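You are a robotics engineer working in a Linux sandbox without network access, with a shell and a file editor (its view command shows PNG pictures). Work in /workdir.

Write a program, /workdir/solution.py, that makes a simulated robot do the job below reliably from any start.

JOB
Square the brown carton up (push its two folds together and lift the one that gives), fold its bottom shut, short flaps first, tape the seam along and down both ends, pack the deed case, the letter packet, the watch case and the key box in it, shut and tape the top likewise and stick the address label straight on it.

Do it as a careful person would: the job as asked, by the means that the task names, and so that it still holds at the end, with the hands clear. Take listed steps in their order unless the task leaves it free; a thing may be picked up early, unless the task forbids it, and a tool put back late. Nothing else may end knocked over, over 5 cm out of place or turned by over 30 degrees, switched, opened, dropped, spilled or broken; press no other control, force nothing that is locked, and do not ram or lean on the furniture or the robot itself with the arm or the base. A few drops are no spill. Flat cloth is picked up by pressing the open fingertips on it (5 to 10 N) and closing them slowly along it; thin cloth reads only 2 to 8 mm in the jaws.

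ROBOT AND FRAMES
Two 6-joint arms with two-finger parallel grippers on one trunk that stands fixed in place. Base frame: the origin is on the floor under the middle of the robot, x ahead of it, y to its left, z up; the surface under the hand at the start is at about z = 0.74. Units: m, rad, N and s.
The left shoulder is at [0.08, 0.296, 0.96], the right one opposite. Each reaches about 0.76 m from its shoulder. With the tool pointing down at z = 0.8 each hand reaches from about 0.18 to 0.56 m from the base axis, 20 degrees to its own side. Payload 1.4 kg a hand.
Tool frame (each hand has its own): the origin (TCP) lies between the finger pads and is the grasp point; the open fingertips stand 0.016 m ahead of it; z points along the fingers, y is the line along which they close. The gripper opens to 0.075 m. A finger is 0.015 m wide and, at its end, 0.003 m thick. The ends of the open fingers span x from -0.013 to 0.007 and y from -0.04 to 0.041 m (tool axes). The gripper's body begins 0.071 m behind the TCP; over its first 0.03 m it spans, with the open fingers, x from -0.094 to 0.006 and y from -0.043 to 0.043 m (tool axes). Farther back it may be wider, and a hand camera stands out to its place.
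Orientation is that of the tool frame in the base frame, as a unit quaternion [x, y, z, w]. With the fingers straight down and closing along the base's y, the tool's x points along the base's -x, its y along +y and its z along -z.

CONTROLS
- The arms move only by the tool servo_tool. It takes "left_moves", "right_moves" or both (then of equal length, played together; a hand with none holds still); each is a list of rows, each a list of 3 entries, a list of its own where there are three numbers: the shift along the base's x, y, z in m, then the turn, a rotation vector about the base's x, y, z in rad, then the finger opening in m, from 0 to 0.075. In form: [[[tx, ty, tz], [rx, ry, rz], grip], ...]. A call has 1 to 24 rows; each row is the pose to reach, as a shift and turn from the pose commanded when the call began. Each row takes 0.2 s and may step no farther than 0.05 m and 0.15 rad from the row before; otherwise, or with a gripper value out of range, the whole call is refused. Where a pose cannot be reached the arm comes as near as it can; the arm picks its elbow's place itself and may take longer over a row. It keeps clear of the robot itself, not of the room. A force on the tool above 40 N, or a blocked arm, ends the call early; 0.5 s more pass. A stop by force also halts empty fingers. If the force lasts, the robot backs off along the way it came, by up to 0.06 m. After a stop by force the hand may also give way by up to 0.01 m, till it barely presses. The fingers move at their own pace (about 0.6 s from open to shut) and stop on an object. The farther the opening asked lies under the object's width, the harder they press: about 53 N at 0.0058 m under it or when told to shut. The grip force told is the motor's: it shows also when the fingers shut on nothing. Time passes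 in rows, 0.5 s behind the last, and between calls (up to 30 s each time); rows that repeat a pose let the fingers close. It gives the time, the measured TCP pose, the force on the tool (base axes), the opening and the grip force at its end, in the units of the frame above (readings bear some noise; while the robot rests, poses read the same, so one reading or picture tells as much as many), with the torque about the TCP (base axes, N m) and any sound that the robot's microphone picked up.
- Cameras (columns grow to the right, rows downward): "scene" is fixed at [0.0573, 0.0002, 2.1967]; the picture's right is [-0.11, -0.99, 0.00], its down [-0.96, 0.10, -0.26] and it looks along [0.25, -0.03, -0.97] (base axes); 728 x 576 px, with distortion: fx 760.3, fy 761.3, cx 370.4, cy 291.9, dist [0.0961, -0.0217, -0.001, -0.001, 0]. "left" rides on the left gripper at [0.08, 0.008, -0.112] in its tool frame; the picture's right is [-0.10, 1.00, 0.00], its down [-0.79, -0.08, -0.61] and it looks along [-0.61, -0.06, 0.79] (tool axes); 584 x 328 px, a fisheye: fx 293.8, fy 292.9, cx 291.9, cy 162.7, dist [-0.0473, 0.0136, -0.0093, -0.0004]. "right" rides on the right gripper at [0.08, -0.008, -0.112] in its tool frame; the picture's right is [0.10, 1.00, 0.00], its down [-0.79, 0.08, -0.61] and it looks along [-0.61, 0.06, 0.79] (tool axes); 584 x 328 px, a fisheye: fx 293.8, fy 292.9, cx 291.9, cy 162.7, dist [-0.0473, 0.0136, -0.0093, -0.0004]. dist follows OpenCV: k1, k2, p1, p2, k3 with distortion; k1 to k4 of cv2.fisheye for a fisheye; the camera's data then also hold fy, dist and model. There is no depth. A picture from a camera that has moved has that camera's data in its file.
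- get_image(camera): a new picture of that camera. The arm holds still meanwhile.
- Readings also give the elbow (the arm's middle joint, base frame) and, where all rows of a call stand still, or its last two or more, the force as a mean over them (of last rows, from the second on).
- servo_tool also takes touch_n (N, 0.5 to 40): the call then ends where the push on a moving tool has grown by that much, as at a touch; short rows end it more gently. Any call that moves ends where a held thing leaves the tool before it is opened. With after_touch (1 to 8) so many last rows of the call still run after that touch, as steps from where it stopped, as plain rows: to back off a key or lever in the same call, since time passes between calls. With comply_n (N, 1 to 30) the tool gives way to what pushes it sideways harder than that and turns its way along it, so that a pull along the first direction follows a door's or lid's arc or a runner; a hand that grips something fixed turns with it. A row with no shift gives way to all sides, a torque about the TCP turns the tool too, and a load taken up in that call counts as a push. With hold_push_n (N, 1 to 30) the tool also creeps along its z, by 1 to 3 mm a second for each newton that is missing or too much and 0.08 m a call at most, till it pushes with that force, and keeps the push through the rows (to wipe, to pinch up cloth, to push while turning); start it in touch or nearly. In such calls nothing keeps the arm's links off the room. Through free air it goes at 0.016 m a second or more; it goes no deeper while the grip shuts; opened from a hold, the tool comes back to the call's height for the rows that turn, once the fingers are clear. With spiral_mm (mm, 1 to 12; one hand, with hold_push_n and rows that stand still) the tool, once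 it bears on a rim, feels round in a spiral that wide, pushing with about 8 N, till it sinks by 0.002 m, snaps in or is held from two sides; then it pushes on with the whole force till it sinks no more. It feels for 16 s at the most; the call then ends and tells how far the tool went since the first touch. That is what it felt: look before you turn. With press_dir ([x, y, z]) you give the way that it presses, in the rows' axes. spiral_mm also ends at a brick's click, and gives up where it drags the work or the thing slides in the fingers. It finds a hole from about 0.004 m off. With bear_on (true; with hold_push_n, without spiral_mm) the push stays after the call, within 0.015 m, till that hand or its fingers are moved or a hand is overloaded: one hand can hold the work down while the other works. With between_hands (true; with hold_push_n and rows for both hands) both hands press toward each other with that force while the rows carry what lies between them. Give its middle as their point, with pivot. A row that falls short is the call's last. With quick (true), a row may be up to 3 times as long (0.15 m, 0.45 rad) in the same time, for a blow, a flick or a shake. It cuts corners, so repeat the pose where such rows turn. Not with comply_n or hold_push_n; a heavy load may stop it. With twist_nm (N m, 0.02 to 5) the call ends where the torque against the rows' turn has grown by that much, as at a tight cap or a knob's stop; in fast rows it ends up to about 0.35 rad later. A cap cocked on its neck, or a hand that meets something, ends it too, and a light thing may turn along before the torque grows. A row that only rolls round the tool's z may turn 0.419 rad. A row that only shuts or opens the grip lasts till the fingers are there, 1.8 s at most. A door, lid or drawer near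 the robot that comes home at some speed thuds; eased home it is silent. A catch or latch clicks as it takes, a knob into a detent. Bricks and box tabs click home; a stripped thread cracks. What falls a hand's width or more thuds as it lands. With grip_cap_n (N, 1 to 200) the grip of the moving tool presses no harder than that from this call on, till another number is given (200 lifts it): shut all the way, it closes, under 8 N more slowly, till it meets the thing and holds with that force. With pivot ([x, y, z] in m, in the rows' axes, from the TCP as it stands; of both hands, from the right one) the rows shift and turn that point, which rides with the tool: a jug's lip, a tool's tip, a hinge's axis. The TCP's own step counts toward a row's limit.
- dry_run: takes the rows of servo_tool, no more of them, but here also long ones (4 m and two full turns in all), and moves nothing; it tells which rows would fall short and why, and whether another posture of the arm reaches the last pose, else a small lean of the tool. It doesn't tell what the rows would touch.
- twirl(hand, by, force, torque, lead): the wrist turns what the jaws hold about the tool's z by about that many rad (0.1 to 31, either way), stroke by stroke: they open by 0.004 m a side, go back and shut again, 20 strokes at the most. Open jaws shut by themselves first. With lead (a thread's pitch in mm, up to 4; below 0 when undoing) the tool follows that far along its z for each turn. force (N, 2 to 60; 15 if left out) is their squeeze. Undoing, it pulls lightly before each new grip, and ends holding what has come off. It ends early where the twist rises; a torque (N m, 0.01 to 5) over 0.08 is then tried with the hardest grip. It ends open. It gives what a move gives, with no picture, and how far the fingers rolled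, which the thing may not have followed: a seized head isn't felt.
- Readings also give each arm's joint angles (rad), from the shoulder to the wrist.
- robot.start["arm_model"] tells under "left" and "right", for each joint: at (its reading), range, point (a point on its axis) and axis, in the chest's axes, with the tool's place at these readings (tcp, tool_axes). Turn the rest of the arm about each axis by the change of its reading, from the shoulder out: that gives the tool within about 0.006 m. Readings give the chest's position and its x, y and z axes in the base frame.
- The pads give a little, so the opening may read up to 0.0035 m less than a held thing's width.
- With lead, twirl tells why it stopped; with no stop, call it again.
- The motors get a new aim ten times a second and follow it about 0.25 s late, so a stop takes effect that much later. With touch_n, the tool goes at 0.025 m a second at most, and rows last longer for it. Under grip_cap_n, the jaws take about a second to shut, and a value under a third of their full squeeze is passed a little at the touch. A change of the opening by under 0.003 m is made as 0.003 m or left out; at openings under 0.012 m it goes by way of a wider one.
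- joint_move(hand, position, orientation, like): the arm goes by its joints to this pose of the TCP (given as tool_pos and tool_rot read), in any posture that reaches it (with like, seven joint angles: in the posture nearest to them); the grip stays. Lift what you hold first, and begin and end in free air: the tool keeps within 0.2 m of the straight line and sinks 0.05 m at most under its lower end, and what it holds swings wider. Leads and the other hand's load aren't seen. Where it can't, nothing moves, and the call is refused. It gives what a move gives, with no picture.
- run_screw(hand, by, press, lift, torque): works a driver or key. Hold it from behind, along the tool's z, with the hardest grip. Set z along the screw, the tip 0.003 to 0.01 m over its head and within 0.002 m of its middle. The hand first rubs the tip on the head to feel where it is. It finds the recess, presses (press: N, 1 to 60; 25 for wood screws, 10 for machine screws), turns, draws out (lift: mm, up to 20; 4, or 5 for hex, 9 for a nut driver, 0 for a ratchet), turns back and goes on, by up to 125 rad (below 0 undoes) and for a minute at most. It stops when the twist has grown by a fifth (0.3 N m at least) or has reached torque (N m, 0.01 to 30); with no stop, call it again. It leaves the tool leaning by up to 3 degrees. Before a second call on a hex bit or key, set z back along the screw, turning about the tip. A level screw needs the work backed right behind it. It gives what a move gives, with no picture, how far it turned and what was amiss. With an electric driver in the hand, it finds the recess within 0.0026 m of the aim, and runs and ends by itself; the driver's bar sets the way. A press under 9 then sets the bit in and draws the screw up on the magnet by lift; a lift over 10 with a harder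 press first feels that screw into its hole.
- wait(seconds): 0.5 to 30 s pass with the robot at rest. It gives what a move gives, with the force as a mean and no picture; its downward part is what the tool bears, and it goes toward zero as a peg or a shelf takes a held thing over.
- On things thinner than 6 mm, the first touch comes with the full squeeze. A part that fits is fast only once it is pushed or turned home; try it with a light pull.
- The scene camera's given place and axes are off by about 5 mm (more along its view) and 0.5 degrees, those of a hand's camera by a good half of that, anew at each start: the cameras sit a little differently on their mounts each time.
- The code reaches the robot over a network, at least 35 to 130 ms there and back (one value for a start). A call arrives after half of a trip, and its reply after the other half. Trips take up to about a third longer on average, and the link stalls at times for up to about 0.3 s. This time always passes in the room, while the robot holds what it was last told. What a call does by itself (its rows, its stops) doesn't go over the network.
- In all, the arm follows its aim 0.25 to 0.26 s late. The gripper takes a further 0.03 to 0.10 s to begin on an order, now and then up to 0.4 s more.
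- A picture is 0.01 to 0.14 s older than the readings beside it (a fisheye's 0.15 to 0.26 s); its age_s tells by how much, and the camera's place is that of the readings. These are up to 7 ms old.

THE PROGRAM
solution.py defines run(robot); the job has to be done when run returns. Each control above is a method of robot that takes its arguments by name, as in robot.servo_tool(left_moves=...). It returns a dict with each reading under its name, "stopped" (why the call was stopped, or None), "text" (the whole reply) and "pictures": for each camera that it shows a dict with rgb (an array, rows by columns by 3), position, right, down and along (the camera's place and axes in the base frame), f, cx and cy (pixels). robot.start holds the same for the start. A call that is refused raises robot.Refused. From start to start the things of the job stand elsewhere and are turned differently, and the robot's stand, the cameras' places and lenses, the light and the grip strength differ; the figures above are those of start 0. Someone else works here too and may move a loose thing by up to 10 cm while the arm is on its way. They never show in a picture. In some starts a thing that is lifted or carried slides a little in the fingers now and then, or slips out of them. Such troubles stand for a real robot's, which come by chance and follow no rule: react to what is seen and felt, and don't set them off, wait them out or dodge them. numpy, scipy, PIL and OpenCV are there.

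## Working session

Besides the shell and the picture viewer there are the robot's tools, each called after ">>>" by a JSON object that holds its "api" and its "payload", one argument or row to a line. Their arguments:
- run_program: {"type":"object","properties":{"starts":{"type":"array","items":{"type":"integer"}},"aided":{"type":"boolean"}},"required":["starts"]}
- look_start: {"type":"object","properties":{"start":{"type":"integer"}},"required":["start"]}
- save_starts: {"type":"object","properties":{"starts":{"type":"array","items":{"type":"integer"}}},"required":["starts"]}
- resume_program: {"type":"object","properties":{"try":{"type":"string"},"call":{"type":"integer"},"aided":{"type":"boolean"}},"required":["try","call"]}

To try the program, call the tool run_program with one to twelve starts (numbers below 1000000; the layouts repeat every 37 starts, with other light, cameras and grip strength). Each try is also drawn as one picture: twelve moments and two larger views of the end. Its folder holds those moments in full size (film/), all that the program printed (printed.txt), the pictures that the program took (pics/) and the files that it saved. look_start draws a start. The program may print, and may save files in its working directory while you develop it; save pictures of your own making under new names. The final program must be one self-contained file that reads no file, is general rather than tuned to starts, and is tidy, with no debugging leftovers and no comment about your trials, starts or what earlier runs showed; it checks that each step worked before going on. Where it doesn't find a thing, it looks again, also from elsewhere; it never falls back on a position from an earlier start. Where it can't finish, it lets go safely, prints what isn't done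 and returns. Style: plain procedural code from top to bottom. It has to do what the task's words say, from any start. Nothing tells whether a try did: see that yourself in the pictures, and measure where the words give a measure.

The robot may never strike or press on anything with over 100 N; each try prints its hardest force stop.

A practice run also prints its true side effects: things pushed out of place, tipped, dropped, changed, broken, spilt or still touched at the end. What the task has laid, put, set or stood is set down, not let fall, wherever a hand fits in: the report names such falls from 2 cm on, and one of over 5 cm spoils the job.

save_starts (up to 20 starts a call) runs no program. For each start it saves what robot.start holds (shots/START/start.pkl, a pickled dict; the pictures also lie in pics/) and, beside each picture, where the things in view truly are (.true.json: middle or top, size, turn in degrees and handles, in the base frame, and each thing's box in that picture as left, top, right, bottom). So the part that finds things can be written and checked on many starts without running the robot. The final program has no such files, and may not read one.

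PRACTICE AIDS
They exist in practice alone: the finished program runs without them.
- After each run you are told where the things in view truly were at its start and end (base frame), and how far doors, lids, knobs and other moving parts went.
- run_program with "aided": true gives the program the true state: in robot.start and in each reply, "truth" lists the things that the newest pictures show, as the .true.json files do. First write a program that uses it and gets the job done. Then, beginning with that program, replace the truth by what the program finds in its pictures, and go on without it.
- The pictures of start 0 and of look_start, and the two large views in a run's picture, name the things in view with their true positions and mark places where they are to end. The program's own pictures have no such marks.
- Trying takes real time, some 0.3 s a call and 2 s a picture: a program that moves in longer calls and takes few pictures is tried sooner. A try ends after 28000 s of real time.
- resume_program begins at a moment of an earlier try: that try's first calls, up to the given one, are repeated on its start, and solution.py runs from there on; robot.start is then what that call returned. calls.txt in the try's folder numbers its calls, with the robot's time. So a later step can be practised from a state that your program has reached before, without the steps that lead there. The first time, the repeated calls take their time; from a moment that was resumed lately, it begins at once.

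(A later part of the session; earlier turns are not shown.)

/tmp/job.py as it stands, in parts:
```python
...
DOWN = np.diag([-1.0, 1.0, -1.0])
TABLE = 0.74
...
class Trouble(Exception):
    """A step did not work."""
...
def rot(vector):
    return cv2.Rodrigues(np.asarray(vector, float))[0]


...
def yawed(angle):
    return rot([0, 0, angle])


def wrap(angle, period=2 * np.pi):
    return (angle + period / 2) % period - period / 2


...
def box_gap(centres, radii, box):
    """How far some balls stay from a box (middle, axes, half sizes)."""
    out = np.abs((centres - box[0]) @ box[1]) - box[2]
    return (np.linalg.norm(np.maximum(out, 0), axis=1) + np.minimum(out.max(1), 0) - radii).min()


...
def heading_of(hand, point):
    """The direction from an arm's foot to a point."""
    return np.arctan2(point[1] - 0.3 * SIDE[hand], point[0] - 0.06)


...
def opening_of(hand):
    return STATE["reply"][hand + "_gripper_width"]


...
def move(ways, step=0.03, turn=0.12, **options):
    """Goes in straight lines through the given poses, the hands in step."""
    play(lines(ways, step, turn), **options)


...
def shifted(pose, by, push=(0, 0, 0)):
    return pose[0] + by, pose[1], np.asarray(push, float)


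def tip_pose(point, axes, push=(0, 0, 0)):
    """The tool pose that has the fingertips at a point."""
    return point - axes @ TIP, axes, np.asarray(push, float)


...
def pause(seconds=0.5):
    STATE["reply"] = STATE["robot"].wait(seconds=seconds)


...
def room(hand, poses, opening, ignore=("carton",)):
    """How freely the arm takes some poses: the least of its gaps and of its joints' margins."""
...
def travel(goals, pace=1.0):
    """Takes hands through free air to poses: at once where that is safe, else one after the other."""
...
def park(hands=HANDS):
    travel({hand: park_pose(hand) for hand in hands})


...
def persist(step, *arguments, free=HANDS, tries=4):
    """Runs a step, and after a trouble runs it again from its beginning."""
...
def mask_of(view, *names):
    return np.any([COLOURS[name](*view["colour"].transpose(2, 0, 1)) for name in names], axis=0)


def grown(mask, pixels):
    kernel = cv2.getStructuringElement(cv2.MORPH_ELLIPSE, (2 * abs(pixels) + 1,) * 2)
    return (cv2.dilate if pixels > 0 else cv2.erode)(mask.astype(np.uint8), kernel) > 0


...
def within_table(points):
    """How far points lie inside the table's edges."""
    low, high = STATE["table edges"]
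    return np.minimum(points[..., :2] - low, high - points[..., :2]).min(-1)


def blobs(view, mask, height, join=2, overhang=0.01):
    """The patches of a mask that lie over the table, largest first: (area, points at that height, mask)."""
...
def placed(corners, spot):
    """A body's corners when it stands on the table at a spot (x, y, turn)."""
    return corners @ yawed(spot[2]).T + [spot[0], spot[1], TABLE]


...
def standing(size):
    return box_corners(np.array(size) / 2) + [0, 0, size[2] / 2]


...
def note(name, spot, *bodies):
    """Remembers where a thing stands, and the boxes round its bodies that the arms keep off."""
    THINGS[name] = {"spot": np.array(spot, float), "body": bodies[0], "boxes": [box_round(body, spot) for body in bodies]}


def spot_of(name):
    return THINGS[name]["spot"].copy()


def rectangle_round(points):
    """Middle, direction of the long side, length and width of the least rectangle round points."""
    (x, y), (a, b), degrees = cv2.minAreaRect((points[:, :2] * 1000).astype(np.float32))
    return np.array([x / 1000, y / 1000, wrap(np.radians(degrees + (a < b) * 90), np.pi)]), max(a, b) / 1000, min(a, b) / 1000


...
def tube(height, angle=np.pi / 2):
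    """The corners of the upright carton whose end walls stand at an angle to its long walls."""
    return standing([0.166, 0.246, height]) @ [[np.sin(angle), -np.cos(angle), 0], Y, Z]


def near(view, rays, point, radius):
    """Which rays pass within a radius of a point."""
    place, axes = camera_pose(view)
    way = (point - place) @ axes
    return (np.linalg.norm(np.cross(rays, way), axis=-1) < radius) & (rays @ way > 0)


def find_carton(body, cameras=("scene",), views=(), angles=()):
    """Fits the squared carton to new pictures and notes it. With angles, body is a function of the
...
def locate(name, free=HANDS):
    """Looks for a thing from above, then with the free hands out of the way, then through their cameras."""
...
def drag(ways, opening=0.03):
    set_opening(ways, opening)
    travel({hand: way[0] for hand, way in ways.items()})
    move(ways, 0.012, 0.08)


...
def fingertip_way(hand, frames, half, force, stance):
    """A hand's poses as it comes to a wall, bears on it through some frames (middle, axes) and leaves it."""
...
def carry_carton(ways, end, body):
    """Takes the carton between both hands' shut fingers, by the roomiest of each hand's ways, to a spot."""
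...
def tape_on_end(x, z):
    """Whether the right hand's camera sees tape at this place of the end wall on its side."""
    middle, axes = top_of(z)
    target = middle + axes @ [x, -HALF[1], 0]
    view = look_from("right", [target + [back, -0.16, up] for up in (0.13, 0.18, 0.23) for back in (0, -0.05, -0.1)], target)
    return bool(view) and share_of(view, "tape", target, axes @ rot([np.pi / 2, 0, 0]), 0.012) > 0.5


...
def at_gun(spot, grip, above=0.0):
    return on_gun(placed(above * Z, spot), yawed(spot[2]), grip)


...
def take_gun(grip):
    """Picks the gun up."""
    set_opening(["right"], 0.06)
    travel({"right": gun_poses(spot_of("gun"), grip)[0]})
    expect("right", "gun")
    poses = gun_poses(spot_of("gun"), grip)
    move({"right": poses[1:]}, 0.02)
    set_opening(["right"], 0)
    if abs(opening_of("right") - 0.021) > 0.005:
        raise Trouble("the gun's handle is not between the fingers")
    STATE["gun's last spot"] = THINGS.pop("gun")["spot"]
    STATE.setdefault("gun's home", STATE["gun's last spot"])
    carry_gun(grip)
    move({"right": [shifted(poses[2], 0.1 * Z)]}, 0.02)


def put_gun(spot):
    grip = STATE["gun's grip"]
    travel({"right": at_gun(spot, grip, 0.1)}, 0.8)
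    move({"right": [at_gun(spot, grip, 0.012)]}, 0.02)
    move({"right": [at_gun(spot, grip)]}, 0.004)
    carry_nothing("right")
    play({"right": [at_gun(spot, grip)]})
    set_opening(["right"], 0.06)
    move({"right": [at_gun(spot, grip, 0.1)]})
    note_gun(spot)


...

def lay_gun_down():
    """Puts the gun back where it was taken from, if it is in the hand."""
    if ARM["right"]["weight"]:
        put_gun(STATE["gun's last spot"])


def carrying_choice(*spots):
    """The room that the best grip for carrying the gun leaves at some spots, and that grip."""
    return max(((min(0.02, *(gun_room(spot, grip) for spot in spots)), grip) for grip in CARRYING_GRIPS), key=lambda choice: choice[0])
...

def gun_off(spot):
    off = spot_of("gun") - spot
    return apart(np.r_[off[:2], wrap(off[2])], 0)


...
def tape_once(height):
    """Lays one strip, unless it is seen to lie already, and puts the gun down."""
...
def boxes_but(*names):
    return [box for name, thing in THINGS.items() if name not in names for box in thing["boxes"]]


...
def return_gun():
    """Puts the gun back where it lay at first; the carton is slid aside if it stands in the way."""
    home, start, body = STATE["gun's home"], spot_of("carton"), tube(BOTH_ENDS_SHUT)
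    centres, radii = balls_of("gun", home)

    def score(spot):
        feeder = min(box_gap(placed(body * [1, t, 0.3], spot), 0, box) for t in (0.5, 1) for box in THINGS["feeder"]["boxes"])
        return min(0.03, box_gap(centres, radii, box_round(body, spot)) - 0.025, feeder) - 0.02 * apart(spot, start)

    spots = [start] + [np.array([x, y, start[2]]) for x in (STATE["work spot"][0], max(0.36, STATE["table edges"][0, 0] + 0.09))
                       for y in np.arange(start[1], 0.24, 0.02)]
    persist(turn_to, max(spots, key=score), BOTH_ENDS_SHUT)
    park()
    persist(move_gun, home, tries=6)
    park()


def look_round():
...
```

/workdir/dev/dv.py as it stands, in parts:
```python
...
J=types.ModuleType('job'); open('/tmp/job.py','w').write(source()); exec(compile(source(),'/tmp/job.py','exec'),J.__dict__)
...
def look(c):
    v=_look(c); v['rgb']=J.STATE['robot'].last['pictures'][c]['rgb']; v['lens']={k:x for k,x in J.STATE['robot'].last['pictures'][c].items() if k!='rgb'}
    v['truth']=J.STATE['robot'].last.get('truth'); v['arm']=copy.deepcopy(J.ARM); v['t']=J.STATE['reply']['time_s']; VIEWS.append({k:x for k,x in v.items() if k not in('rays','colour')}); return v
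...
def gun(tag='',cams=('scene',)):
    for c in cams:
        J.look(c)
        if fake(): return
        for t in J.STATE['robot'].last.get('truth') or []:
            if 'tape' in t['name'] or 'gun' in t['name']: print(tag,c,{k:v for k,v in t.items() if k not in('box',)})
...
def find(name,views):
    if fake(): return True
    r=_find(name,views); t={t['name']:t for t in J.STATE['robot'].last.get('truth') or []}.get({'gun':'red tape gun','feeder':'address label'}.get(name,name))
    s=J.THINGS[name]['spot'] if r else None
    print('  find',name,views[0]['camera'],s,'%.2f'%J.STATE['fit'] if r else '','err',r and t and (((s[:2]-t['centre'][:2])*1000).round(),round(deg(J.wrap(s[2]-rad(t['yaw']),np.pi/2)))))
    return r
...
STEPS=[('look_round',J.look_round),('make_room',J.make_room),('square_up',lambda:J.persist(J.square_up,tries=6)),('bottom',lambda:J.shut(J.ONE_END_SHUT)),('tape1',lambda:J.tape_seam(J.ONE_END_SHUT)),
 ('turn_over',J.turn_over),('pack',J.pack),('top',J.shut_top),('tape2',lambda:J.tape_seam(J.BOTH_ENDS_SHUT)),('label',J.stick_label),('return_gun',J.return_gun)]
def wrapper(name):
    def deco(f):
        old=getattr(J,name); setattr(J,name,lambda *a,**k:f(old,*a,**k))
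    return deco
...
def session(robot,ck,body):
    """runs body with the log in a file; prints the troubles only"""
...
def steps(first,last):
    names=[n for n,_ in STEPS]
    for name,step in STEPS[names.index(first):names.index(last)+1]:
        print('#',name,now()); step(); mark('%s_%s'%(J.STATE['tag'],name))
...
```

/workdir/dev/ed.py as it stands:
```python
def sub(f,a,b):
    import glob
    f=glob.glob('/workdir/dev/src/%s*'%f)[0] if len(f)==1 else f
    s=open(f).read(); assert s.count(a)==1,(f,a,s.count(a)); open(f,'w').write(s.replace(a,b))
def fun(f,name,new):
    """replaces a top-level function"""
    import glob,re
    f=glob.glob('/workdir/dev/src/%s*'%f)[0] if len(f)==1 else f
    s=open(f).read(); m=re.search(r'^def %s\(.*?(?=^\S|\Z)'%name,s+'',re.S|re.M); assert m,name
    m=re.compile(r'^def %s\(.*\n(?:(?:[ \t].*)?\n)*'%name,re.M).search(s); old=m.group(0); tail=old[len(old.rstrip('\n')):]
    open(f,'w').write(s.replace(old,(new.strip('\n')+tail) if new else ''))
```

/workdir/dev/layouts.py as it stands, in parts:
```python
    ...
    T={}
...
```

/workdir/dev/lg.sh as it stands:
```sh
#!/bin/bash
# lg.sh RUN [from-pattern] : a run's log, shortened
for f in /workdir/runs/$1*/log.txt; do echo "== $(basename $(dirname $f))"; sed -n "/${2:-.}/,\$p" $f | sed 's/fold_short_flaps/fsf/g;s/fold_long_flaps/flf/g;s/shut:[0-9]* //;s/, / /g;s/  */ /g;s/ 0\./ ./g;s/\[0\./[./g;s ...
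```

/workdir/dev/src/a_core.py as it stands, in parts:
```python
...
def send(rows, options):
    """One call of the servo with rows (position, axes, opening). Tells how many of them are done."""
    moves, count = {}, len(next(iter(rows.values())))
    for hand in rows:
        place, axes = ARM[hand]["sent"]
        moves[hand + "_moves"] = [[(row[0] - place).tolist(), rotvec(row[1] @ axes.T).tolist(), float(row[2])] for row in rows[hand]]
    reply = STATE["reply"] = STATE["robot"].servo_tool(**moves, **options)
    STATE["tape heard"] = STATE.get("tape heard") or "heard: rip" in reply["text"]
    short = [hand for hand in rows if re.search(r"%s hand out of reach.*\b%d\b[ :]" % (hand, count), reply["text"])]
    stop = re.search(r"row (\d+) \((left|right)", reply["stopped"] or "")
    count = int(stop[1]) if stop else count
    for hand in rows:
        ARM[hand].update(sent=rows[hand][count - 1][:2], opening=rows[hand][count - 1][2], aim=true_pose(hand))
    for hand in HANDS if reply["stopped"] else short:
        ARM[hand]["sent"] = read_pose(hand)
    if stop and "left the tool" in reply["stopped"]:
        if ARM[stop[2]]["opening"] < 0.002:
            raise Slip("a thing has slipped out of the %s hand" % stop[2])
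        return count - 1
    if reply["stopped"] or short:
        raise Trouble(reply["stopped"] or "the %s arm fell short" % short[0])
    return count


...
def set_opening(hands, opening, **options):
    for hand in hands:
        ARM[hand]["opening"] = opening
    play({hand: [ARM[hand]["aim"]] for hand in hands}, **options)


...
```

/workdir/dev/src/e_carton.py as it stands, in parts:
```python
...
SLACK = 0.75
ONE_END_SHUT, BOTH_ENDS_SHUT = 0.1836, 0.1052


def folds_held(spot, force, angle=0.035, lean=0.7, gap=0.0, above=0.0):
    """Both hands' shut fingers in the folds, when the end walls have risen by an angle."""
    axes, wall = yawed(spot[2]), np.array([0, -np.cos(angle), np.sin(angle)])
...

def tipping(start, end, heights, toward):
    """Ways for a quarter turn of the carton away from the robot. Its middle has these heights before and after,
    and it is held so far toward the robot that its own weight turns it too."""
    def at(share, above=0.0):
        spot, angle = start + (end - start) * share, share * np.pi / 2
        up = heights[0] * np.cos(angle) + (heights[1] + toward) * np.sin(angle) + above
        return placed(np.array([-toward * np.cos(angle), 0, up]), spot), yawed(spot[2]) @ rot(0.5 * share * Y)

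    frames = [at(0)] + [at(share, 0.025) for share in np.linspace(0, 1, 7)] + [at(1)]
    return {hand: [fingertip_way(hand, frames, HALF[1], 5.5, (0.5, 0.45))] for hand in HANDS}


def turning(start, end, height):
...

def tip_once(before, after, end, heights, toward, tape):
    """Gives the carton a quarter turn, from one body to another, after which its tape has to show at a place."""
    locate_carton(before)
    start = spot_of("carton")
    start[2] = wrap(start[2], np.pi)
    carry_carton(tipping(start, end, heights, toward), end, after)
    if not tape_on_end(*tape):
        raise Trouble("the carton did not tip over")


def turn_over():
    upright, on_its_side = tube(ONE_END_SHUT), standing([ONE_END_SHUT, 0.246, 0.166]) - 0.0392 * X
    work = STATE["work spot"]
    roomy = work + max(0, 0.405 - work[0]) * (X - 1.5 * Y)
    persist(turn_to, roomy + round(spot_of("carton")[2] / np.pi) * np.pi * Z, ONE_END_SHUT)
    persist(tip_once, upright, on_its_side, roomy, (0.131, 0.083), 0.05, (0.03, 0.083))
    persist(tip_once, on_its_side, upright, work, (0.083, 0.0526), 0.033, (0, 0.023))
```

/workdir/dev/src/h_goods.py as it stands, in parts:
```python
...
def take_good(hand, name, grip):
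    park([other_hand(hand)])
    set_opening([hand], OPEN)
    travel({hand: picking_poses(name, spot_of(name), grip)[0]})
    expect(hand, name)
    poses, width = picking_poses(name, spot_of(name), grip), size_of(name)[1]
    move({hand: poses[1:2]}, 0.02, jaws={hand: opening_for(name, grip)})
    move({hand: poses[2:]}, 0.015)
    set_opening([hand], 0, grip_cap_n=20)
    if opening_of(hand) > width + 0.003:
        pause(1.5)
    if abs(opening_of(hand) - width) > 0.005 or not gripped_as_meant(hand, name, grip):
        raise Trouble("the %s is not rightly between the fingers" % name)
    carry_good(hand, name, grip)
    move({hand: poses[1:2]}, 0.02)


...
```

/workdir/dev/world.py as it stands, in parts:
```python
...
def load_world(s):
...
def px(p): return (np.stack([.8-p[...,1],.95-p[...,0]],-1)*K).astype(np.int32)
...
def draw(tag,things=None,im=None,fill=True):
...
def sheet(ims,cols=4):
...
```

```bash
cd /workdir && python - <<'E'
import sys; sys.path.insert(0,'dev')
from ed import *
sub('b','''    for hand in hands:
        if len(ARM[hand]["held balls"]) and opening_of(hand) > 0.012:''','''    pause(1.5)
    for hand in hands:
        if len(ARM[hand]["held balls"]) and opening_of(hand) > 0.012:''')
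fun('e','tipping','''
def tipping(start, end, heights, toward):
    """Ways for a quarter turn of the carton away from the robot. Its middle has these heights before and after,
    and it is held so far toward the robot that its own weight turns it too."""
    def at(spot, share, above=0.0):
        angle = share * np.pi / 2
        up = heights[0] * np.cos(angle) + (heights[1] + toward) * np.sin(angle) + above
        return placed(np.array([-toward * np.cos(angle), 0, up]), spot), yawed(spot[2]) @ rot(0.3 * share * Y)

    frames = [at(start, 0)] + [at(start, share, 0.025) for share in np.linspace(0, 1, 7)] + [at(end, 1, 0.015), at(end, 1)]
    return {hand: [fingertip_way(hand, frames, HALF[1], 5.5, (0.5, 0.25))] for hand in HANDS}
''')
fun('e','tip_once','''
def quarters_tipped(expected):
    """Looks by how many quarter turns the carton has gone over, from bottom up to upright."""
    for quarters in sorted(range(3), key=lambda quarters: abs(quarters - expected)):
        body, tape = TIPPED[quarters]
        if find_carton(body) and tape_on_end(*tape):
            return quarters
    park()
    raise Trouble("it is not to be seen how the carton lies")


def tip_upright(spot):
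    """Tips the carton over at a spot, and sets it on the work spot."""
    for _ in range(5):
        quarters = STATE["quarters"] = quarters_tipped(STATE["quarters"])
        if quarters == 2:
            return
        start = spot_of("carton")
        start[2] = wrap(start[2], np.pi)
        end, heights, toward = ((spot, (0.131, 0.083), 0.05), (STATE["work spot"], (0.083, 0.0526), 0.033))[quarters]
        carry_carton(tipping(start, end, heights, toward), end, TIPPED[quarters + 1][0])
        STATE["quarters"] += 1
    raise Trouble("the carton does not tip over")
''')
fun('e','turn_over','''
def turn_over():
    work, x = STATE["work spot"], np.clip(STATE["table edges"][0, 0] + 0.14, 0.405, STATE["turning x"] + 0.02)
    roomy = np.array([x, work[1] - 1.5 * max(0, 0.405 - work[0]), 0])
    persist(turn_to, roomy + round(spot_of("carton")[2] / np.pi) * np.pi * Z, ONE_END_SHUT)
    STATE["quarters"] = 0
    persist(tip_upright, roomy, tries=5)
''')
sub('e','''ONE_END_SHUT, BOTH_ENDS_SHUT = 0.1836, 0.1052
''','''ONE_END_SHUT, BOTH_ENDS_SHUT = 0.1836, 0.1052
# The carton bottom up, on its side and upright, and where the bottom's tape then shows on an end wall.
TIPPED = [(tube(ONE_END_SHUT), (0, 0.159)), (standing([ONE_END_SHUT, 0.246, 0.166]) - 0.0392 * X, (0.03, 0.083)),
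          (tube(ONE_END_SHUT), (0, 0.023))]
''')
E
cat dev/world.py dev/plans.py
```

```text
"""layouts from the truth, and a drawing of THINGS"""
import sys,pickle; sys.path.insert(0,'/workdir/dev')
from dv import *
import fake as F, cv2
from layouts import truth
from PIL import Image
def build(s):
    f=F.Fake(s); J.STATE.clear(); J.begin(f); v=J.view_of('scene',f.start['pictures']['scene']); J.find_table(v); J.find_poster(v); T=truth(s); miss=[]
    for n,(size,_) in J.GOODS.items():
        if n in T: J.note(n,[*T[n]['centre'][:2],rad(T[n]['yaw'])],J.standing(size))
        elif not J.find_good(n,[v]): miss.append(n)
    t=T['address label']; J.note('feeder',[*t['centre'][:2],J.wrap(rad(t['yaw']+90))],J.standing(J.FEEDER)+.026*X,J.standing([*J.LABEL,.0002])+J.FEEDER*Z)
    if 'brown carton' in T: t=T['brown carton']; J.note('carton',[*t['centre'][:2],J.wrap(rad(t['yaw']+90))],J.FLAT)
    else: J.find_lying_carton(v)
    if 'red tape gun' in T: t=T['red tape gun']; J.note_gun([*t['centre'][:2],rad(t['yaw'])])
    else:
        c=J.spot_of('carton'); g=np.array([J.STATE['table edges'][0,0]+.21,c[1]-.3,.05])
        while J.clearance('gun',g,J.THINGS['carton']['boxes'])<.025: g[1]-=.005
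        J.note_gun(g)
    return dict(J.THINGS),J.STATE['table edges'],miss
def load_world(s):
    T,E,_=pickle.load(open('/workdir/dev/worlds.pkl','rb'))[s]; f=F.Fake(s); start(f); J.THINGS.update(T); J.STATE['table edges']=E; return f
K=300
def px(p): return (np.stack([.8-p[...,1],.95-p[...,0]],-1)*K).astype(np.int32)
COL={'carton':(200,160,90),'gun':(255,90,0),'feeder':(0,0,0),'poster':(255,255,255),'deed case':(150,0,30),'letter packet':(255,150,220),'watch case':(0,0,255),'key box':(0,110,0)}
def draw(tag,things=None,im=None,fill=True):
    if im is None:
        im=np.full((int(.85*K),int(1.6*K),3),90,np.uint8); a,b=px(J.STATE['table edges']); cv2.rectangle(im,a,b,(130,180,170),-1); cv2.putText(im,str(tag),(3,15),0,.5,(255,255,0),1)
        cv2.drawMarker(im,px(np.array([.41,0])),(255,0,255),0,8)
    for n,t in (things or J.THINGS).items():
        for m,A,h in t['boxes']:
            q=px(m+np.array([[-1,-1,0],[-1,1,0],[1,1,0],[1,-1,0]])*h@A.T)
            cv2.fillPoly(im,[q],COL.get(n,(255,0,255))) if fill else cv2.polylines(im,[q],True,COL.get(n,(255,0,255)),2)
    cv2.drawMarker(im,px(np.array([.41,0])),(255,0,255),0,8)
    return im
def sheet(ims,cols=4):
    ims=ims+[ims[0]*0]*(-len(ims)%cols); Image.fromarray(np.vstack([np.hstack(ims[i:i+cols]) for i in range(0,len(ims),cols)])).save('/workdir/v/a.png')
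if __name__=='__main__':
    W=[];ims=[]; K=200
    for s in range(37):
        W.append(build(s)); ims.append(draw(s))
        if W[-1][2]: print(s,W[-1][2])
    pickle.dump(W,open('/workdir/dev/worlds.pkl','wb')); sheet(ims,6)
"""runs the whole job on the kinematic stand-in for some layouts"""
import sys,time; sys.path.insert(0,'/workdir/dev')
from world import *
import dv
ims=[]; last=sys.argv[2] if len(sys.argv)>2 else 'return_gun'
for s in eval(sys.argv[1]):
    J.STATE.clear(); load_world(s); t0=time.time(); before=dict(J.THINGS); print('==',s)
    try:
        for name,step in dv.STEPS[1:]:
            step()
            if name=='make_room':
                im=draw(s,{'k':{'boxes':J.STATE['kept free']}},fill=False); draw(s,before,im,False); ims.append(draw(s,None,im))
                print('   flat',J.STATE['opening spot'],'work',J.STATE['work spot'],'gun',J.STATE["gun's stand"],'%.3f'%J.gun_room(J.STATE["gun's stand"],J.gun_grip(*J.TAPING_GRIP)))
            if name==last: break
    except J.Trouble as e: print('   TROUBLE',name,e)
    print('   t %.0f cpu %.0f'%(J.STATE['reply']['time_s'],time.time()-t0))
sheet(ims,4)
```

```bash
cd /workdir && cat > dev/gunpath.py <<'E'
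import sys; sys.path.insert(0,'/workdir/dev')
from world import *
import world, dv,io,contextlib
T=[]
_p=J.play
def play(paths,*a,**k):
    if J.ARM['right']['weight'] and 'right' in paths:
        for p in paths['right']:
            B=J.ARM['right']['held balls']; C=p[0]+B[:,:3]@p[1].T
            G=p[1]@J.STATE["gun's grip"][1].T
            T.append([*(p[0]+p[1]@J.ARM['right']['weight'][0][0]),*C[-1],(C[:,2]-B[:,3]).min()-.74,np.arccos(G[2,2])])
    return _p(paths,*a,**k)
J.play=play
S=eval(sys.argv[1]); ims=[]; world.K=400
for i,s in enumerate(S):
    J.STATE.clear(); load_world(s)
    with contextlib.redirect_stdout(io.StringIO()):
        T.clear()
        for name,step in dv.STEPS[1:4]: step()
        t0=np.array(T); T.clear(); J.STATE.update({"seam held": True, "strip begun": False}); J.tape_once(J.ONE_END_SHUT)
    t=np.array(T); im=draw(s)
    if len(t0): cv2.polylines(im,[px(t0[:,:3])],False,(255,255,0))
    cv2.polylines(im,[px(t[:,:3])],False,(0,0,255)); cv2.polylines(im,[px(t[:,3:6])],False,(255,0,0)); im=im[:,240:]
    t=np.vstack([t0,t]) if len(t0) else t
    g=np.full((130,im.shape[1],3),255,np.uint8); x=np.linspace(0,im.shape[1]-5,len(t))
    cv2.polylines(g,[np.int32(np.c_[x,125-400*t[:,6]])],False,(0,0,255)); cv2.polylines(g,[np.int32(np.c_[x,125-60*t[:,7]])],False,(0,160,0)); cv2.line(g,(0,85),(999,85),(200,200,200))
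    ims.append(np.vstack([im,g]))
sheet(ims,4)
E
time python dev/gunpath.py '[13,25,3,7,18,30,21,33]'
```

```text
/workdir/dev/gunpath.py:11: RuntimeWarning: invalid value encountered in arccos
  T.append([*(p[0]+p[1]@J.ARM['right']['weight'][0][0]),*C[-1],(C[:,2]-B[:,3]).min()-.74,np.arccos(G[2,2])])
/workdir/dev/gunpath.py:26: RuntimeWarning: invalid value encountered in cast
  cv2.polylines(g,[np.int32(np.c_[x,125-400*t[:,6]])],False,(0,0,255)); cv2.polylines(g,[np.int32(np.c_[x,125-60*t[:,7]])],False,(0,160,0)); cv2.line(g,(0,85),(999,85),(200,200,200))

real	0m40.044s
user	0m39.953s
sys	0m0.084s
```

View /workdir/v/a.png

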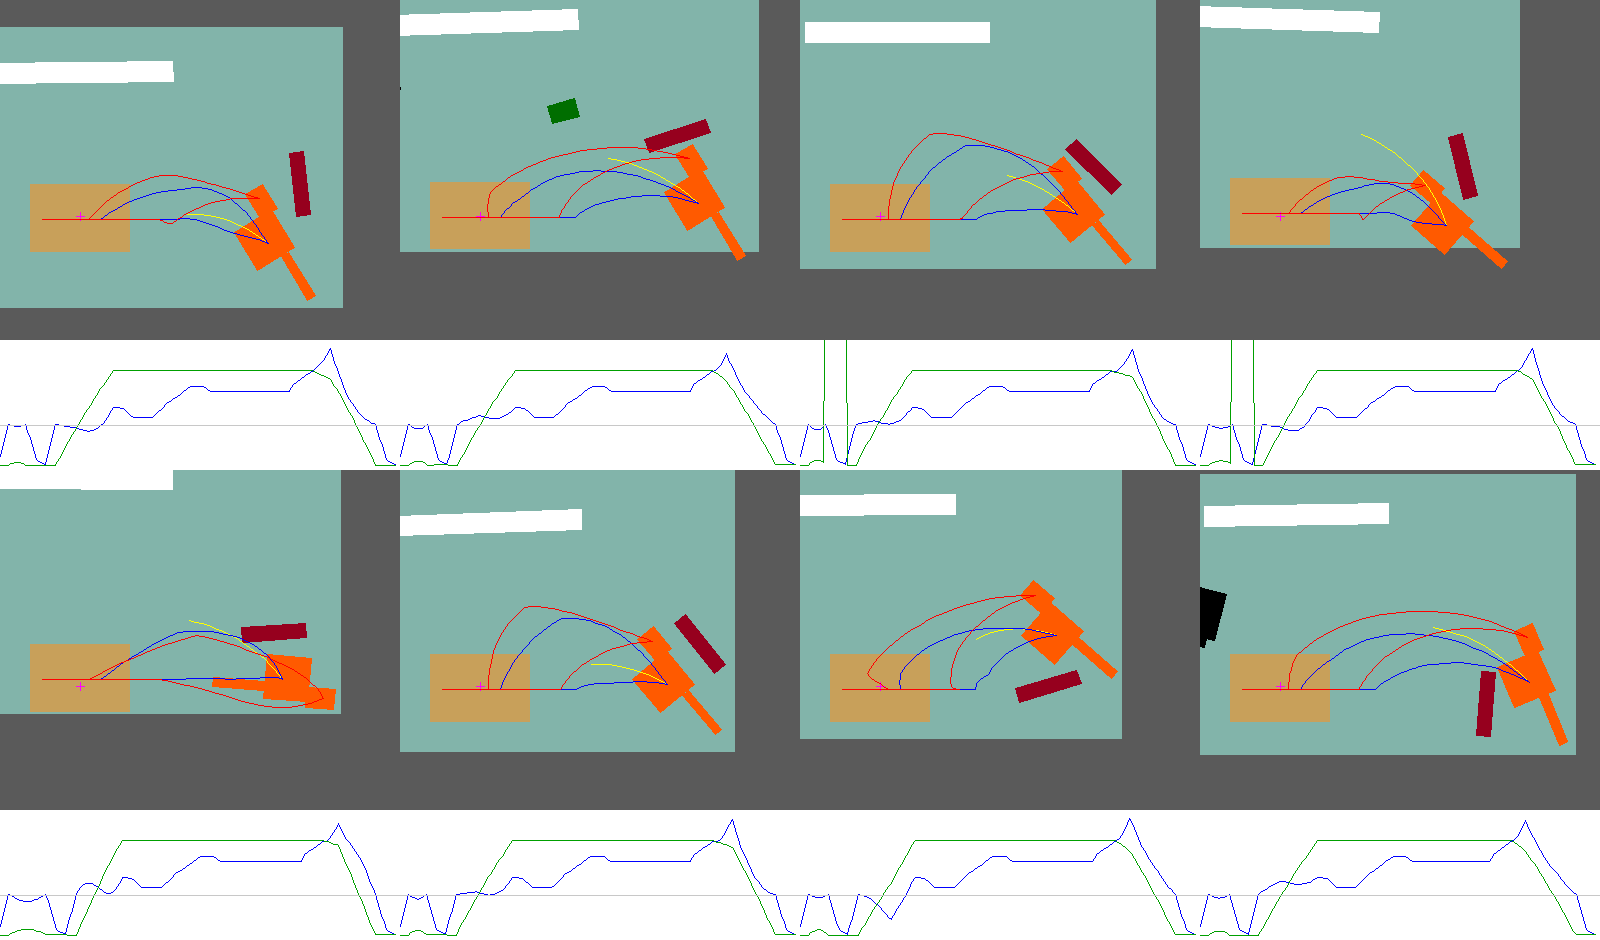

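```bash
cd /workdir && grep -H 'slipped' runs/*/log.txt runs/*/printed.txt 2>/dev/null | sed 's/runs\///;s/\/[a-z]*.txt://;s/a thing has slipped out of the//;s/send:[0-9]*//' | sort -u | cut -c1-170 | awk '!s[$1 $3]++' | head -60
```

```text
099_start36  !! t552 pack_one  right hand pack_one:1690 travel:374 
099_start36  !! t680 pack_one  left hand pack_one:1690 travel:374 
103_start66  !! t110 move_gun  right hand move_gun:1509 take_gun:1426 
103_start66  !! t295 tape_once  right hand tape_once:1533 take_gun:1426 
103_start66  !! t378 tape_once  right hand tape_once:1537 lay_strip:1482 
115_start62  !! t402 tape_once  right hand tape_once:1561 take_gun:1442 
124_start89  !! t192 move_gun  right hand move_gun:1525 take_gun:1433 
130_start62  !! t308 tape_once  right hand tape_once:1569 put_gun:1438 travel:383 
130_start66  !! t400 tape_once  right hand tape_once:1566 travel:383 
134_start111  !! t445 tape_once  right hand tape_once:1659 lay_gun_down:1541 put_gun:1450 travel:383 
135_start112  !! t278 tape_once  right hand tape_once:1658 take_gun:1449 
139_start124  !! t112 move_gun  right hand move_gun:1617 take_gun:1449 
139_start124  !! t434 tape_once  right hand tape_once:1663 lay_gun_down:1545 put_gun:1454 travel:383 
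139_start124  !! t550 tape_once  right hand tape_once:1659 travel:383 
139_start125  !! t118 <lambda>  right hand put_aside:1869 put_on_table:1775 travel:383 
139_start125  !! t327 tape_once  right hand tape_once:1658 take_gun:1449 
139_start125  !! t667 pack_one  left hand pack_one:1893 take_good:1761 
139_start125  !! t700 pack_one  left hand pack_one:1893 take_good:1761 
139_start130  !! t588 pack_one  left hand pack_one:1893 take_good:1761 
```

```bash
cd /workdir && cat dev/vs.py dev/endck.py; python dev/vs.py 139_start124 540 | head -30; python dev/vs.py 139_start124 71,72,73 3 1
```

```text
"""vs.py RUN idx,idx,.. cols scale [crop] : views of a harness run; without idx lists them"""
import sys,glob,pickle
from PIL import Image,ImageDraw
a=sys.argv[1:]; V=pickle.load(open(glob.glob('/workdir/runs/%s*/views.pkl'%a[0])[0],'rb'))[0]
if len(a)<3: print(' '.join('%d%s:%d'%(i,v['camera'][0],v['t']) for i,v in enumerate(V) if v['t']>=float((a+[0])[1]))); sys.exit()
ims=[]
for i in map(int,a[1].split(',')):
    im=Image.fromarray(V[i]['rgb'])
    if len(a)>4 and (V[i]['camera']=='scene')==(len(a)==5): im=im.crop(tuple(map(int,a[4].split(','))))
    w=int(float(a[3])*584); im=im.resize((w,w*im.size[1]//im.size[0]),Image.LANCZOS); ImageDraw.Draw(im).text((3,3),'%d t%d'%(i,V[i]['t']),fill=(255,255,0)); ims.append(im)
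c=int(a[2]); h=max(i.size[1] for i in ims); W=Image.new('RGB',(w*c,h*-(-len(ims)//c)))
for i,im in enumerate(ims): W.paste(im,(i%c*w,i//c*h))
W.save('/workdir/v/a.png')
"""endck.py RUN_startS : checkpoint 'end' from the state at a run's end"""
import sys,pickle
d='/workdir/runs/'+sys.argv[1]; V,L,a,b,c=pickle.load(open(d+'/views.pkl','rb')); t={x['name']:x for v in V for x in v['truth'] or []}
n=sys.argv[1].replace('start','')+'_end'; pickle.dump((a,b,c,t),open('/workdir/dev/ck/%s.pkl'%n,'wb')); print(n,open(d+'/calls.txt').read().split('\n')[-2][:60])
70s:554 71s:556 72r:560 73r:563 74r:566 75r:572 76r:575 77s:578 78s:581 79r:585 80r:588 81r:591 82r:597 83r:600 84s:604 85s:606 86r:610 87r:613 88r:616 89r:622 90r:625 91s:628 92s:631 93r:635 94r:637 95r:640 96r:647 97r:650 98s:653 99s:655 100r:660 101r:662 102r:665 103r:671 104r:675 105s:677 106s:680 107r:684 108r:686 109r:690 110r:696 111r:699 112s:699
```

View /workdir/v/a.png

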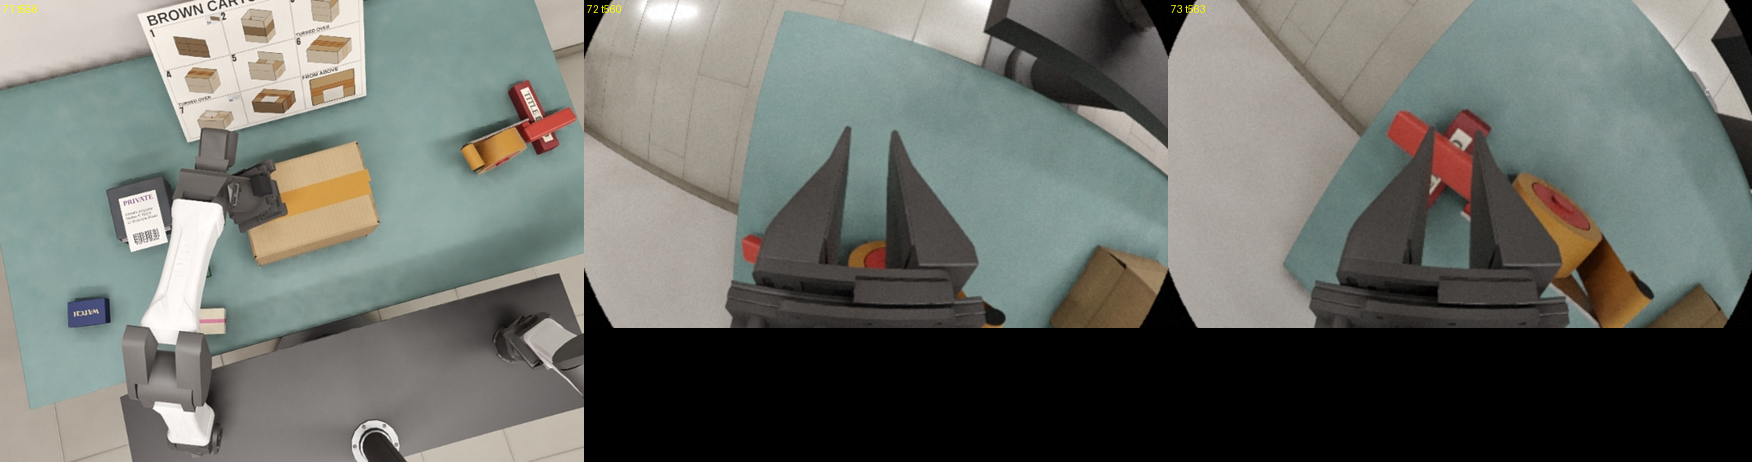

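```bash
cd /workdir && python - <<'E'
import sys; sys.path.insert(0,'dev')
from ed import *
sub('g','''def gun_off(spot):''','''def topple_gun(view):
    """Pushes the gun over, onto its plate if there is room, if a view shows it on its edge. Tells whether it did."""
    def way(roll, side, tilt):
        points = [placed(np.array([0, side * y, z]), roll) for y, z in ((-0.07, 0.15), (-0.06, 0.095), (0.05, 0.095), (0, 0.16))]
        return [tip_pose(point, yawed(heading_of("right", point)) @ rot(-tilt * Y) @ DOWN) for point in points]

    def score(choice):
        landing = placed(np.array([[x, 0.085 * choice[1], 0.03] for x in (0, 0.08)]), choice[0])
        free = min(0, within_table(landing[0]) - 0.04, *(box_gap(landing, 0.055, box) for box in boxes_but("gun")))
        return free + min(0.01, room("right", way(*choice), 0, ["gun"])) - 0.005 * choice[1]

    handles = [rectangle_round(points) for _, points, _ in blobs(view, grown(mask_of(view, "red"), -1), TABLE + 0.06, 1, 0.2)]
    for (handle, length, _), turn in itertools.product(handles, (0, np.pi)):
        roll = handle + 0.118 * yawed(handle[2] + turn) @ X + turn * Z
        rim = mask_of(view, "tape")[near(view, view["rays"], placed(0.1 * Z, roll), 0.02)]
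        if length > 0.08 and 2 * rim.sum() > len(rim):
            note("gun", roll, standing([0.33, 0.06, 0.11]) - 0.02 * X)
            drag({"right": way(*max(itertools.product([roll], (-1, 1), (0.2, 0.5, 0.8)), key=score))}, 0)
            return True
    return False


def gun_off(spot):''')
sub('g','''        lay_gun_down()
        locate("gun", free)
''','''        lay_gun_down()
        park(free)
        view = look("scene")
        if not find("gun", [view]):
            if topple_gun(view):
                continue
            locate("gun", free)
''')
sub('j','''    park()
    persist(move_gun, home, tries=6)
    park()
''','''    persist(move_gun, home, tries=6)
''')
sub('g','''    move({"right": [shifted(poses[2], 0.1 * Z)]}, 0.02)''','''    move({"right": [shifted(poses[2], 0.06 * Z)]}, 0.02)''')
sub('g','''    travel({"right": at_gun(spot, grip, 0.1)}, 0.8)''','''    travel({"right": at_gun(spot, grip, 0.06)}, 0.8)''')
E
python dev/endck.py 139_start124
cat > solution.py <<'E'
import sys; sys.path.insert(0,'/workdir/dev')
from dv import *
@wrapper('topple_gun')
def _(f,v):
    r=f(v); print('topple',r,r and J.spot_of('gun')); gun('after'); return r
def body():
    J.persist(J.tape_once, J.ONE_END_SHUT, free=["right"], tries=4)
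    steps('turn_over','turn_over')
def run(robot): session(robot,'139_124_end',body)
E
```

```text
139_124_end 460 699.7 s get_image
```

>>> {"api": "resume_program", "payload": {
  "try": "139_start124",
  "call": 460,
  "aided": true
}}

```text
start 124: the program ran to its end; ended at 769 s after 48 calls; force stops 0; side effects: cp carton back bottom is still touched; cp carton front bottom is still touched; picture: runs/142_start124/film.png
truly, at the start (base frame, m): brown carton middle [0.375, 0.09, 0.742], turned -90.0 degrees; deed case middle [0.414, -0.474, 0.758], turned 164.0 degrees; brown carton inside top [0.33, 0.09, 0.823], turned -90.0 degrees; letter packet middle [0.263, 0.28, 0.752], turned -104.0 degrees; watch case middle [0.343, 0.493, 0.756], turned 81.0 degrees; key box middle [0.371, 0.263, 0.753], turned -87.0 degrees; address label middle [0.49, 0.33, 0.815], turned -90.0 degrees; brown carton back bottom flap middle [0.284, -0.07, 0.751], turned to 0.0 degrees (shut 90.0, open 0.0); brown carton back wall middle [0.375, -0.07, 0.751], turned to 178.0 degrees (shut 90.0, open 0.0); brown carton left bottom flap middle [0.288, 0.13, 0.748], turned to 0.0 degrees (shut 90.0, open 0.0); brown carton front bottom flap middle [0.284, 0.09, 0.742], turned to 0.0 degrees (shut 90.0, open 0.0); brown carton left wall middle [0.375, 0.13, 0.748], turned to 2.0 degrees (shut 90.0, open 0.0); brown carton back top flap middle [0.466, -0.07, 0.751], turned to 0.0 degrees (shut 90.0, open 0.0); brown carton left top flap middle [0.462, 0.13, 0.748], turned to 0.0 degrees (shut 90.0, open 0.0); label feeder middle [0.516, 0.33, 0.777], turned -90.0 degrees; brown carton front top flap middle [0.466, 0.09, 0.742], turned to 0.0 degrees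 (shut 90.0, open 0.0)
truly, at the end (base frame, m): brown carton middle [0.503, -0.002, 0.871], turned 91.0 degrees; deed case middle [0.501, -0.547, 0.758], turned -176.0 degrees; brown carton inside top [0.421, -0.003, 0.916], turned 91.0 degrees; letter packet middle [0.263, 0.28, 0.752], turned -104.0 degrees; watch case middle [0.343, 0.493, 0.756], turned 81.0 degrees; key box middle [0.372, 0.266, 0.753], turned -89.0 degrees; address label middle [0.49, 0.33, 0.815], turned -90.0 degrees; brown carton right bottom flap middle [0.418, 0.082, 0.912], turned to 99.2 degrees (shut 90.0, open 0.0); brown carton right wall middle [0.419, 0.122, 0.871], turned to 87.7 degrees (shut 90.0, open 0.0); red tape gun middle [0.511, -0.458, 0.796], turned 75.0 degrees; brown carton front bottom flap middle [0.462, -0.003, 0.922], turned to 90.3 degrees (shut 90.0, open 0.0); brown carton back bottom flap middle [0.38, 0.003, 0.922], turned to 90.3 degrees (shut 90.0, open 0.0); brown carton back wall middle [0.339, 0.002, 0.871], turned to 92.3 degrees (shut 90.0, open 0.0); brown carton left bottom flap middle [0.423, -0.081, 0.918], turned to 90.0 degrees (shut 90.0, open 0.0); brown carton front top flap middle [0.501, -0.002, 0.78], turned to 1.8 degrees (shut 90.0, open 0.0); brown carton back top flap middle [0.343, 0.002, 0.78], turned to 6.1 degrees (shut 90.0, open 0.0)
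truly, parts that move: brown carton back bottom flap turns from 90 (shut) to 0 (open) degrees: 0 at the start, -3.3 to 90.4 on the way, 90.3 at the end; brown carton back wall turns from 90 (shut) to 0 (open) degrees: 178 at the start, 87.3 to 178 on the way, 92.3 at the end; brown carton left bottom flap turns from 90 (shut) to 0 (open) degrees: 0 at the start, -11.8 to 102.1 on the way, 90 at the end; brown carton front bottom flap turns from 90 (shut) to 0 (open) degrees: 0 at the start, -0.4 to 90.3 on the way, 90.3 at the end; brown carton left wall turns from 90 (shut) to 0 (open) degrees: 2 at the start, 2 to 92.7 on the way, 87.7 at the end; brown carton back top flap turns from 90 (shut) to 0 (open) degrees: 0 at the start, -0.2 to 18.2 on the way, 6.1 at the end; brown carton left top flap turns from 90 (shut) to 0 (open) degrees: 0 at the start, -1 to 1.9 on the way, 1.3 at the end; brown carton front top flap turns from 90 (shut) to 0 (open) degrees: 0 at the start, -9.5 to 3 on the way, 1.8 at the end
  !! t714 tape_once the gun lies out of reach tape_once:1692 move_gun:1665 swing_gun:1583
  !! t731 tape_once the gun's handle is not between the fingers tape_once:1692 move_gun:1661 take_gun:1462
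  !! t751 tape_once the gun's handle is not between the fingers tape_once:1692 move_gun:1661 take_gun:1462
  !! t769 tape_once the gun is gone tape_once:1692 move_gun:1661 take_gun:1457 expect:933
FAILED t769 Trouble('the gun is gone') body:7 tape_once:1692 move_gun:1661 take_gun:1457 expect:933
```

```bash
cd /workdir && dev/lg.sh 142 . 220; python dev/vs.py 142; python dev/vs.py 142 0,1,2,3,4,5,6,7 4 .75
```

```text
== 142_start124
 find gun scene None err False
 WARN {('r' 'gun'): (-.015 12 23)} 7 tape_once:1692 move_gun:1649 _:5 topple_gun:1632 drag:1125
topple True [ .436 -.424 1.768]
after scene {'name': 'red tape gun' 'centre': [.507 -.46 .796] 'size': [.307 .125 .058] 'yaw': 72.0 'tilt': 90 'foot_top_z': [.702 .889] 'handles': [[.477 -.55 .792]]}
 find gun scene [ .504 -.46 1.108] .59 err None
 !! t714 tape_once the gun lies out of reach tape_once:1692 move_gun:1665 swing_gun:1583
 find gun scene [ .5 -.457 1.14 ] .58 err None
 find gun right None err False
 find gun scene [ .495 -.456 1.172] .51 err (array([-12. 4.]) -5)
 !! t731 tape_once the gun's handle is not between the fingers tape_once:1692 move_gun:1661 take_gun:1462
 find gun scene [ .497 -.455 1.242] .51 err None
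 find gun right None err False
 find gun scene [ .496 -.455 1.232] .51 err (array([-14. 4.]) -4)
 !! t751 tape_once the gun's handle is not between the fingers tape_once:1692 move_gun:1661 take_gun:1462
 WARN {('r' 'deed case'): (-.002 0 1)} run:9 body:7 withdraw:426 set_opening:302
 find gun scene [ .498 -.454 1.252] .54 err None
 find gun right None err False
 find gun scene None err False
 !! t769 tape_once the gun is gone tape_once:1692 move_gun:1661 take_gun:1457 expect:933
FAILED t769 Trouble('the gun is gone') body:7 tape_once:1692 move_gun:1661 take_gun:1457 expect:933
end C [.503 -.002 .871] yaw 91.0 tilt 90 | I [.421 -.003 .916] | babo 90 | bato 6 | frbo 90 | frto 2 | lebo 90 | ribo 99 | riwa 88
0s:703 1s:711 2s:714 3s:721 4r:727 5s:727 6s:741 7r:747 8s:747 9s:761 10r:768 11s:768 12s:768
```

View /workdir/v/a.png

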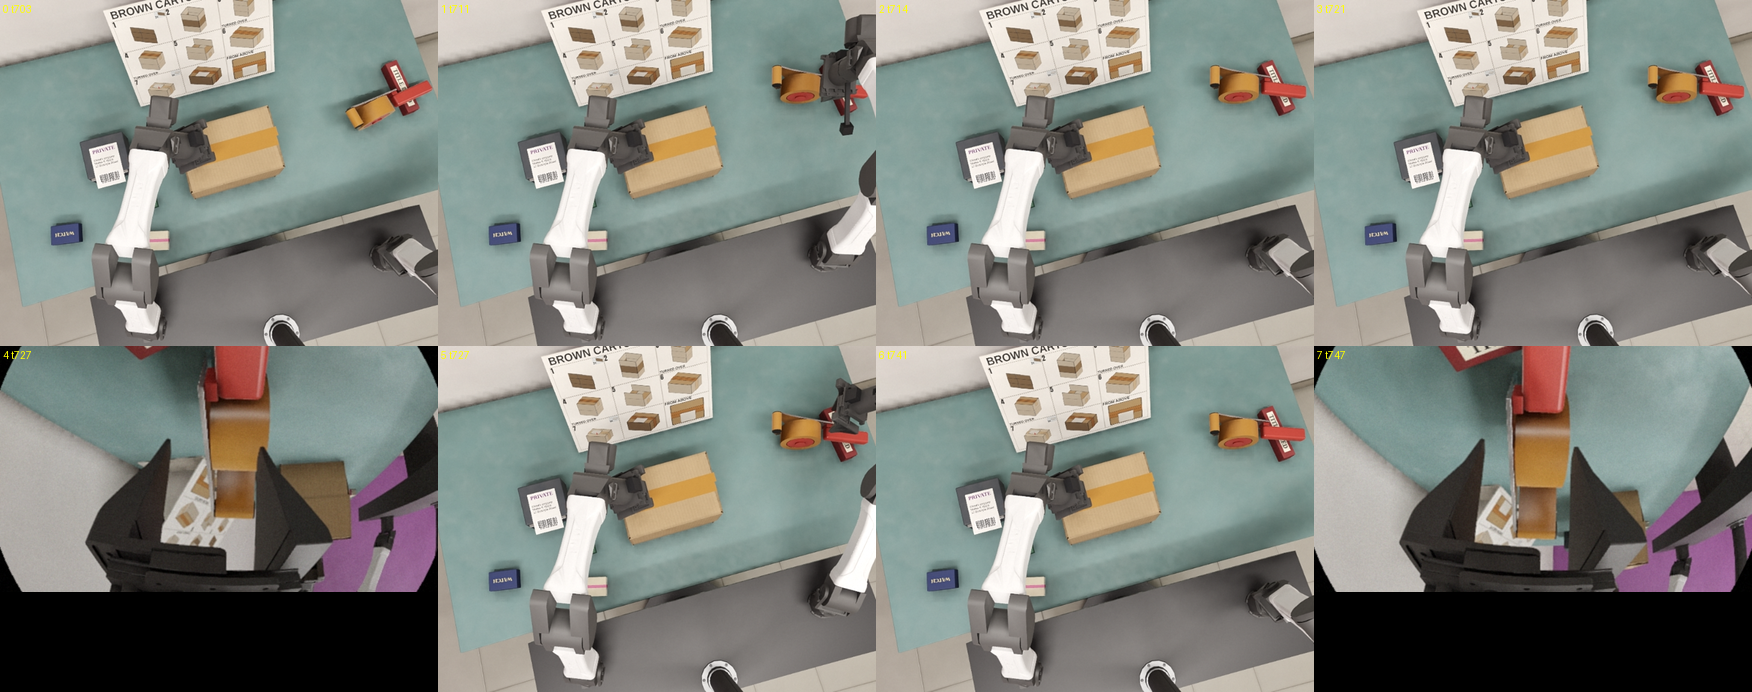

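```bash
cd /workdir && grep -n 'upturned' dev/src/*.py dev/*.py | cut -c1-150; cat dev/gunfit.py
```

```text
dev/src/d_things.py:185:def as_it_lies(points, upturned=None):
dev/src/d_things.py:186:    """Points of the gun, turned over about its handle if it is upturned or was last seen so."""
dev/src/d_things.py:187:    upturned = STATE.get("gun upturned") if upturned is None else upturned
dev/src/d_things.py:188:    return points * [1, -1, -1] + [0, -0.034, 0.058] - 0.08 * (0.04 - points[..., :1]) * Z if upturned else points
dev/src/d_things.py:197:    whether most of the hub is hidden, as it is on an upturned gun."""
dev/src/d_things.py:218:    for upturned, skew in ((False, -0.195), (True, 0.33))[:1 + hidden]:
dev/src/d_things.py:219:        bodies = [as_it_lies(body, upturned) for body in (ROLL, HANDLE)]
dev/src/d_things.py:221:        start = np.r_[(hub - yawed(turn) @ (bodies[0].mean(0) - 0.02 * upturned * Y))[:2], turn]
dev/src/d_things.py:223:        fits.append((share - 0.05 * (upturned != STATE.get("gun upturned", False)), upturned, spot))
dev/src/d_things.py:224:    share, upturned, spot = max(fits)
dev/src/d_things.py:228:    STATE["gun upturned"] = upturned
dev/src/g_tape.py:181:    """Poses in which the upturned gun stands on its nose and then swivels in the fingers down to a spot."""
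dev/src/g_tape.py:188:    """Takes the upturned gun by the end of its handle and turns it over its nose. Tells whether there was a way."""
dev/src/g_tape.py:203:            STATE["gun upturned"] = False
dev/src/g_tape.py:246:        if STATE.get("gun upturned"):
dev/src/g_tape.py:294:    if STATE.get("gun upturned") or gun_room(spot_of("gun"), grip) < 0.005:
dev/gunfit.py:7:    v=V[i]; im=v['rgb'].copy(); J.STATE['gun upturned']=False
dev/gunfit.py:8:    ok=J.find_gun([v]); print(i,ok,J.STATE['gun upturned'],J.spot_of('gun'),J.STATE['fit'])
import sys; sys.path.insert(0,'/workdir/dev')
from dv import *
import cv2
from PIL import Image
V=load(sys.argv[1])[0]; ims=[]
for i in map(int,sys.argv[2].split(',')):
    v=V[i]; im=v['rgb'].copy(); J.STATE['gun upturned']=False
    ok=J.find_gun([v]); print(i,ok,J.STATE['gun upturned'],J.spot_of('gun'),J.STATE['fit'])
    s=J.gun_outlines(v); k=3 if v['camera']=='scene' else 1
    im=cv2.resize(im,None,fx=k,fy=k,interpolation=cv2.INTER_CUBIC)
    place,axes=J.camera_pose(v)
    if s:
        for _,rays in s[0]:
            for p in pixels(v,place+rays@axes.T): cv2.circle(im,tuple(int(a) for a in (p+.5)*k),1,(0,0,255),-1)
    for b in (J.ROLL,J.HANDLE):
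        P=(pixels(v,J.placed(J.as_it_lies(b),J.spot_of('gun')))+.5)*k; cv2.polylines(im,[cv2.convexHull(P.astype(np.int32))],True,(0,255,0))
    if k>1: c=P.mean(0).astype(int); im=im[max(0,c[1]-164):c[1]+164,c[0]-292:c[0]+292]
    ims.append(cv2.resize(im,(584,328)))
Image.fromarray(np.hstack(ims)).save('/workdir/v/a.png')
```

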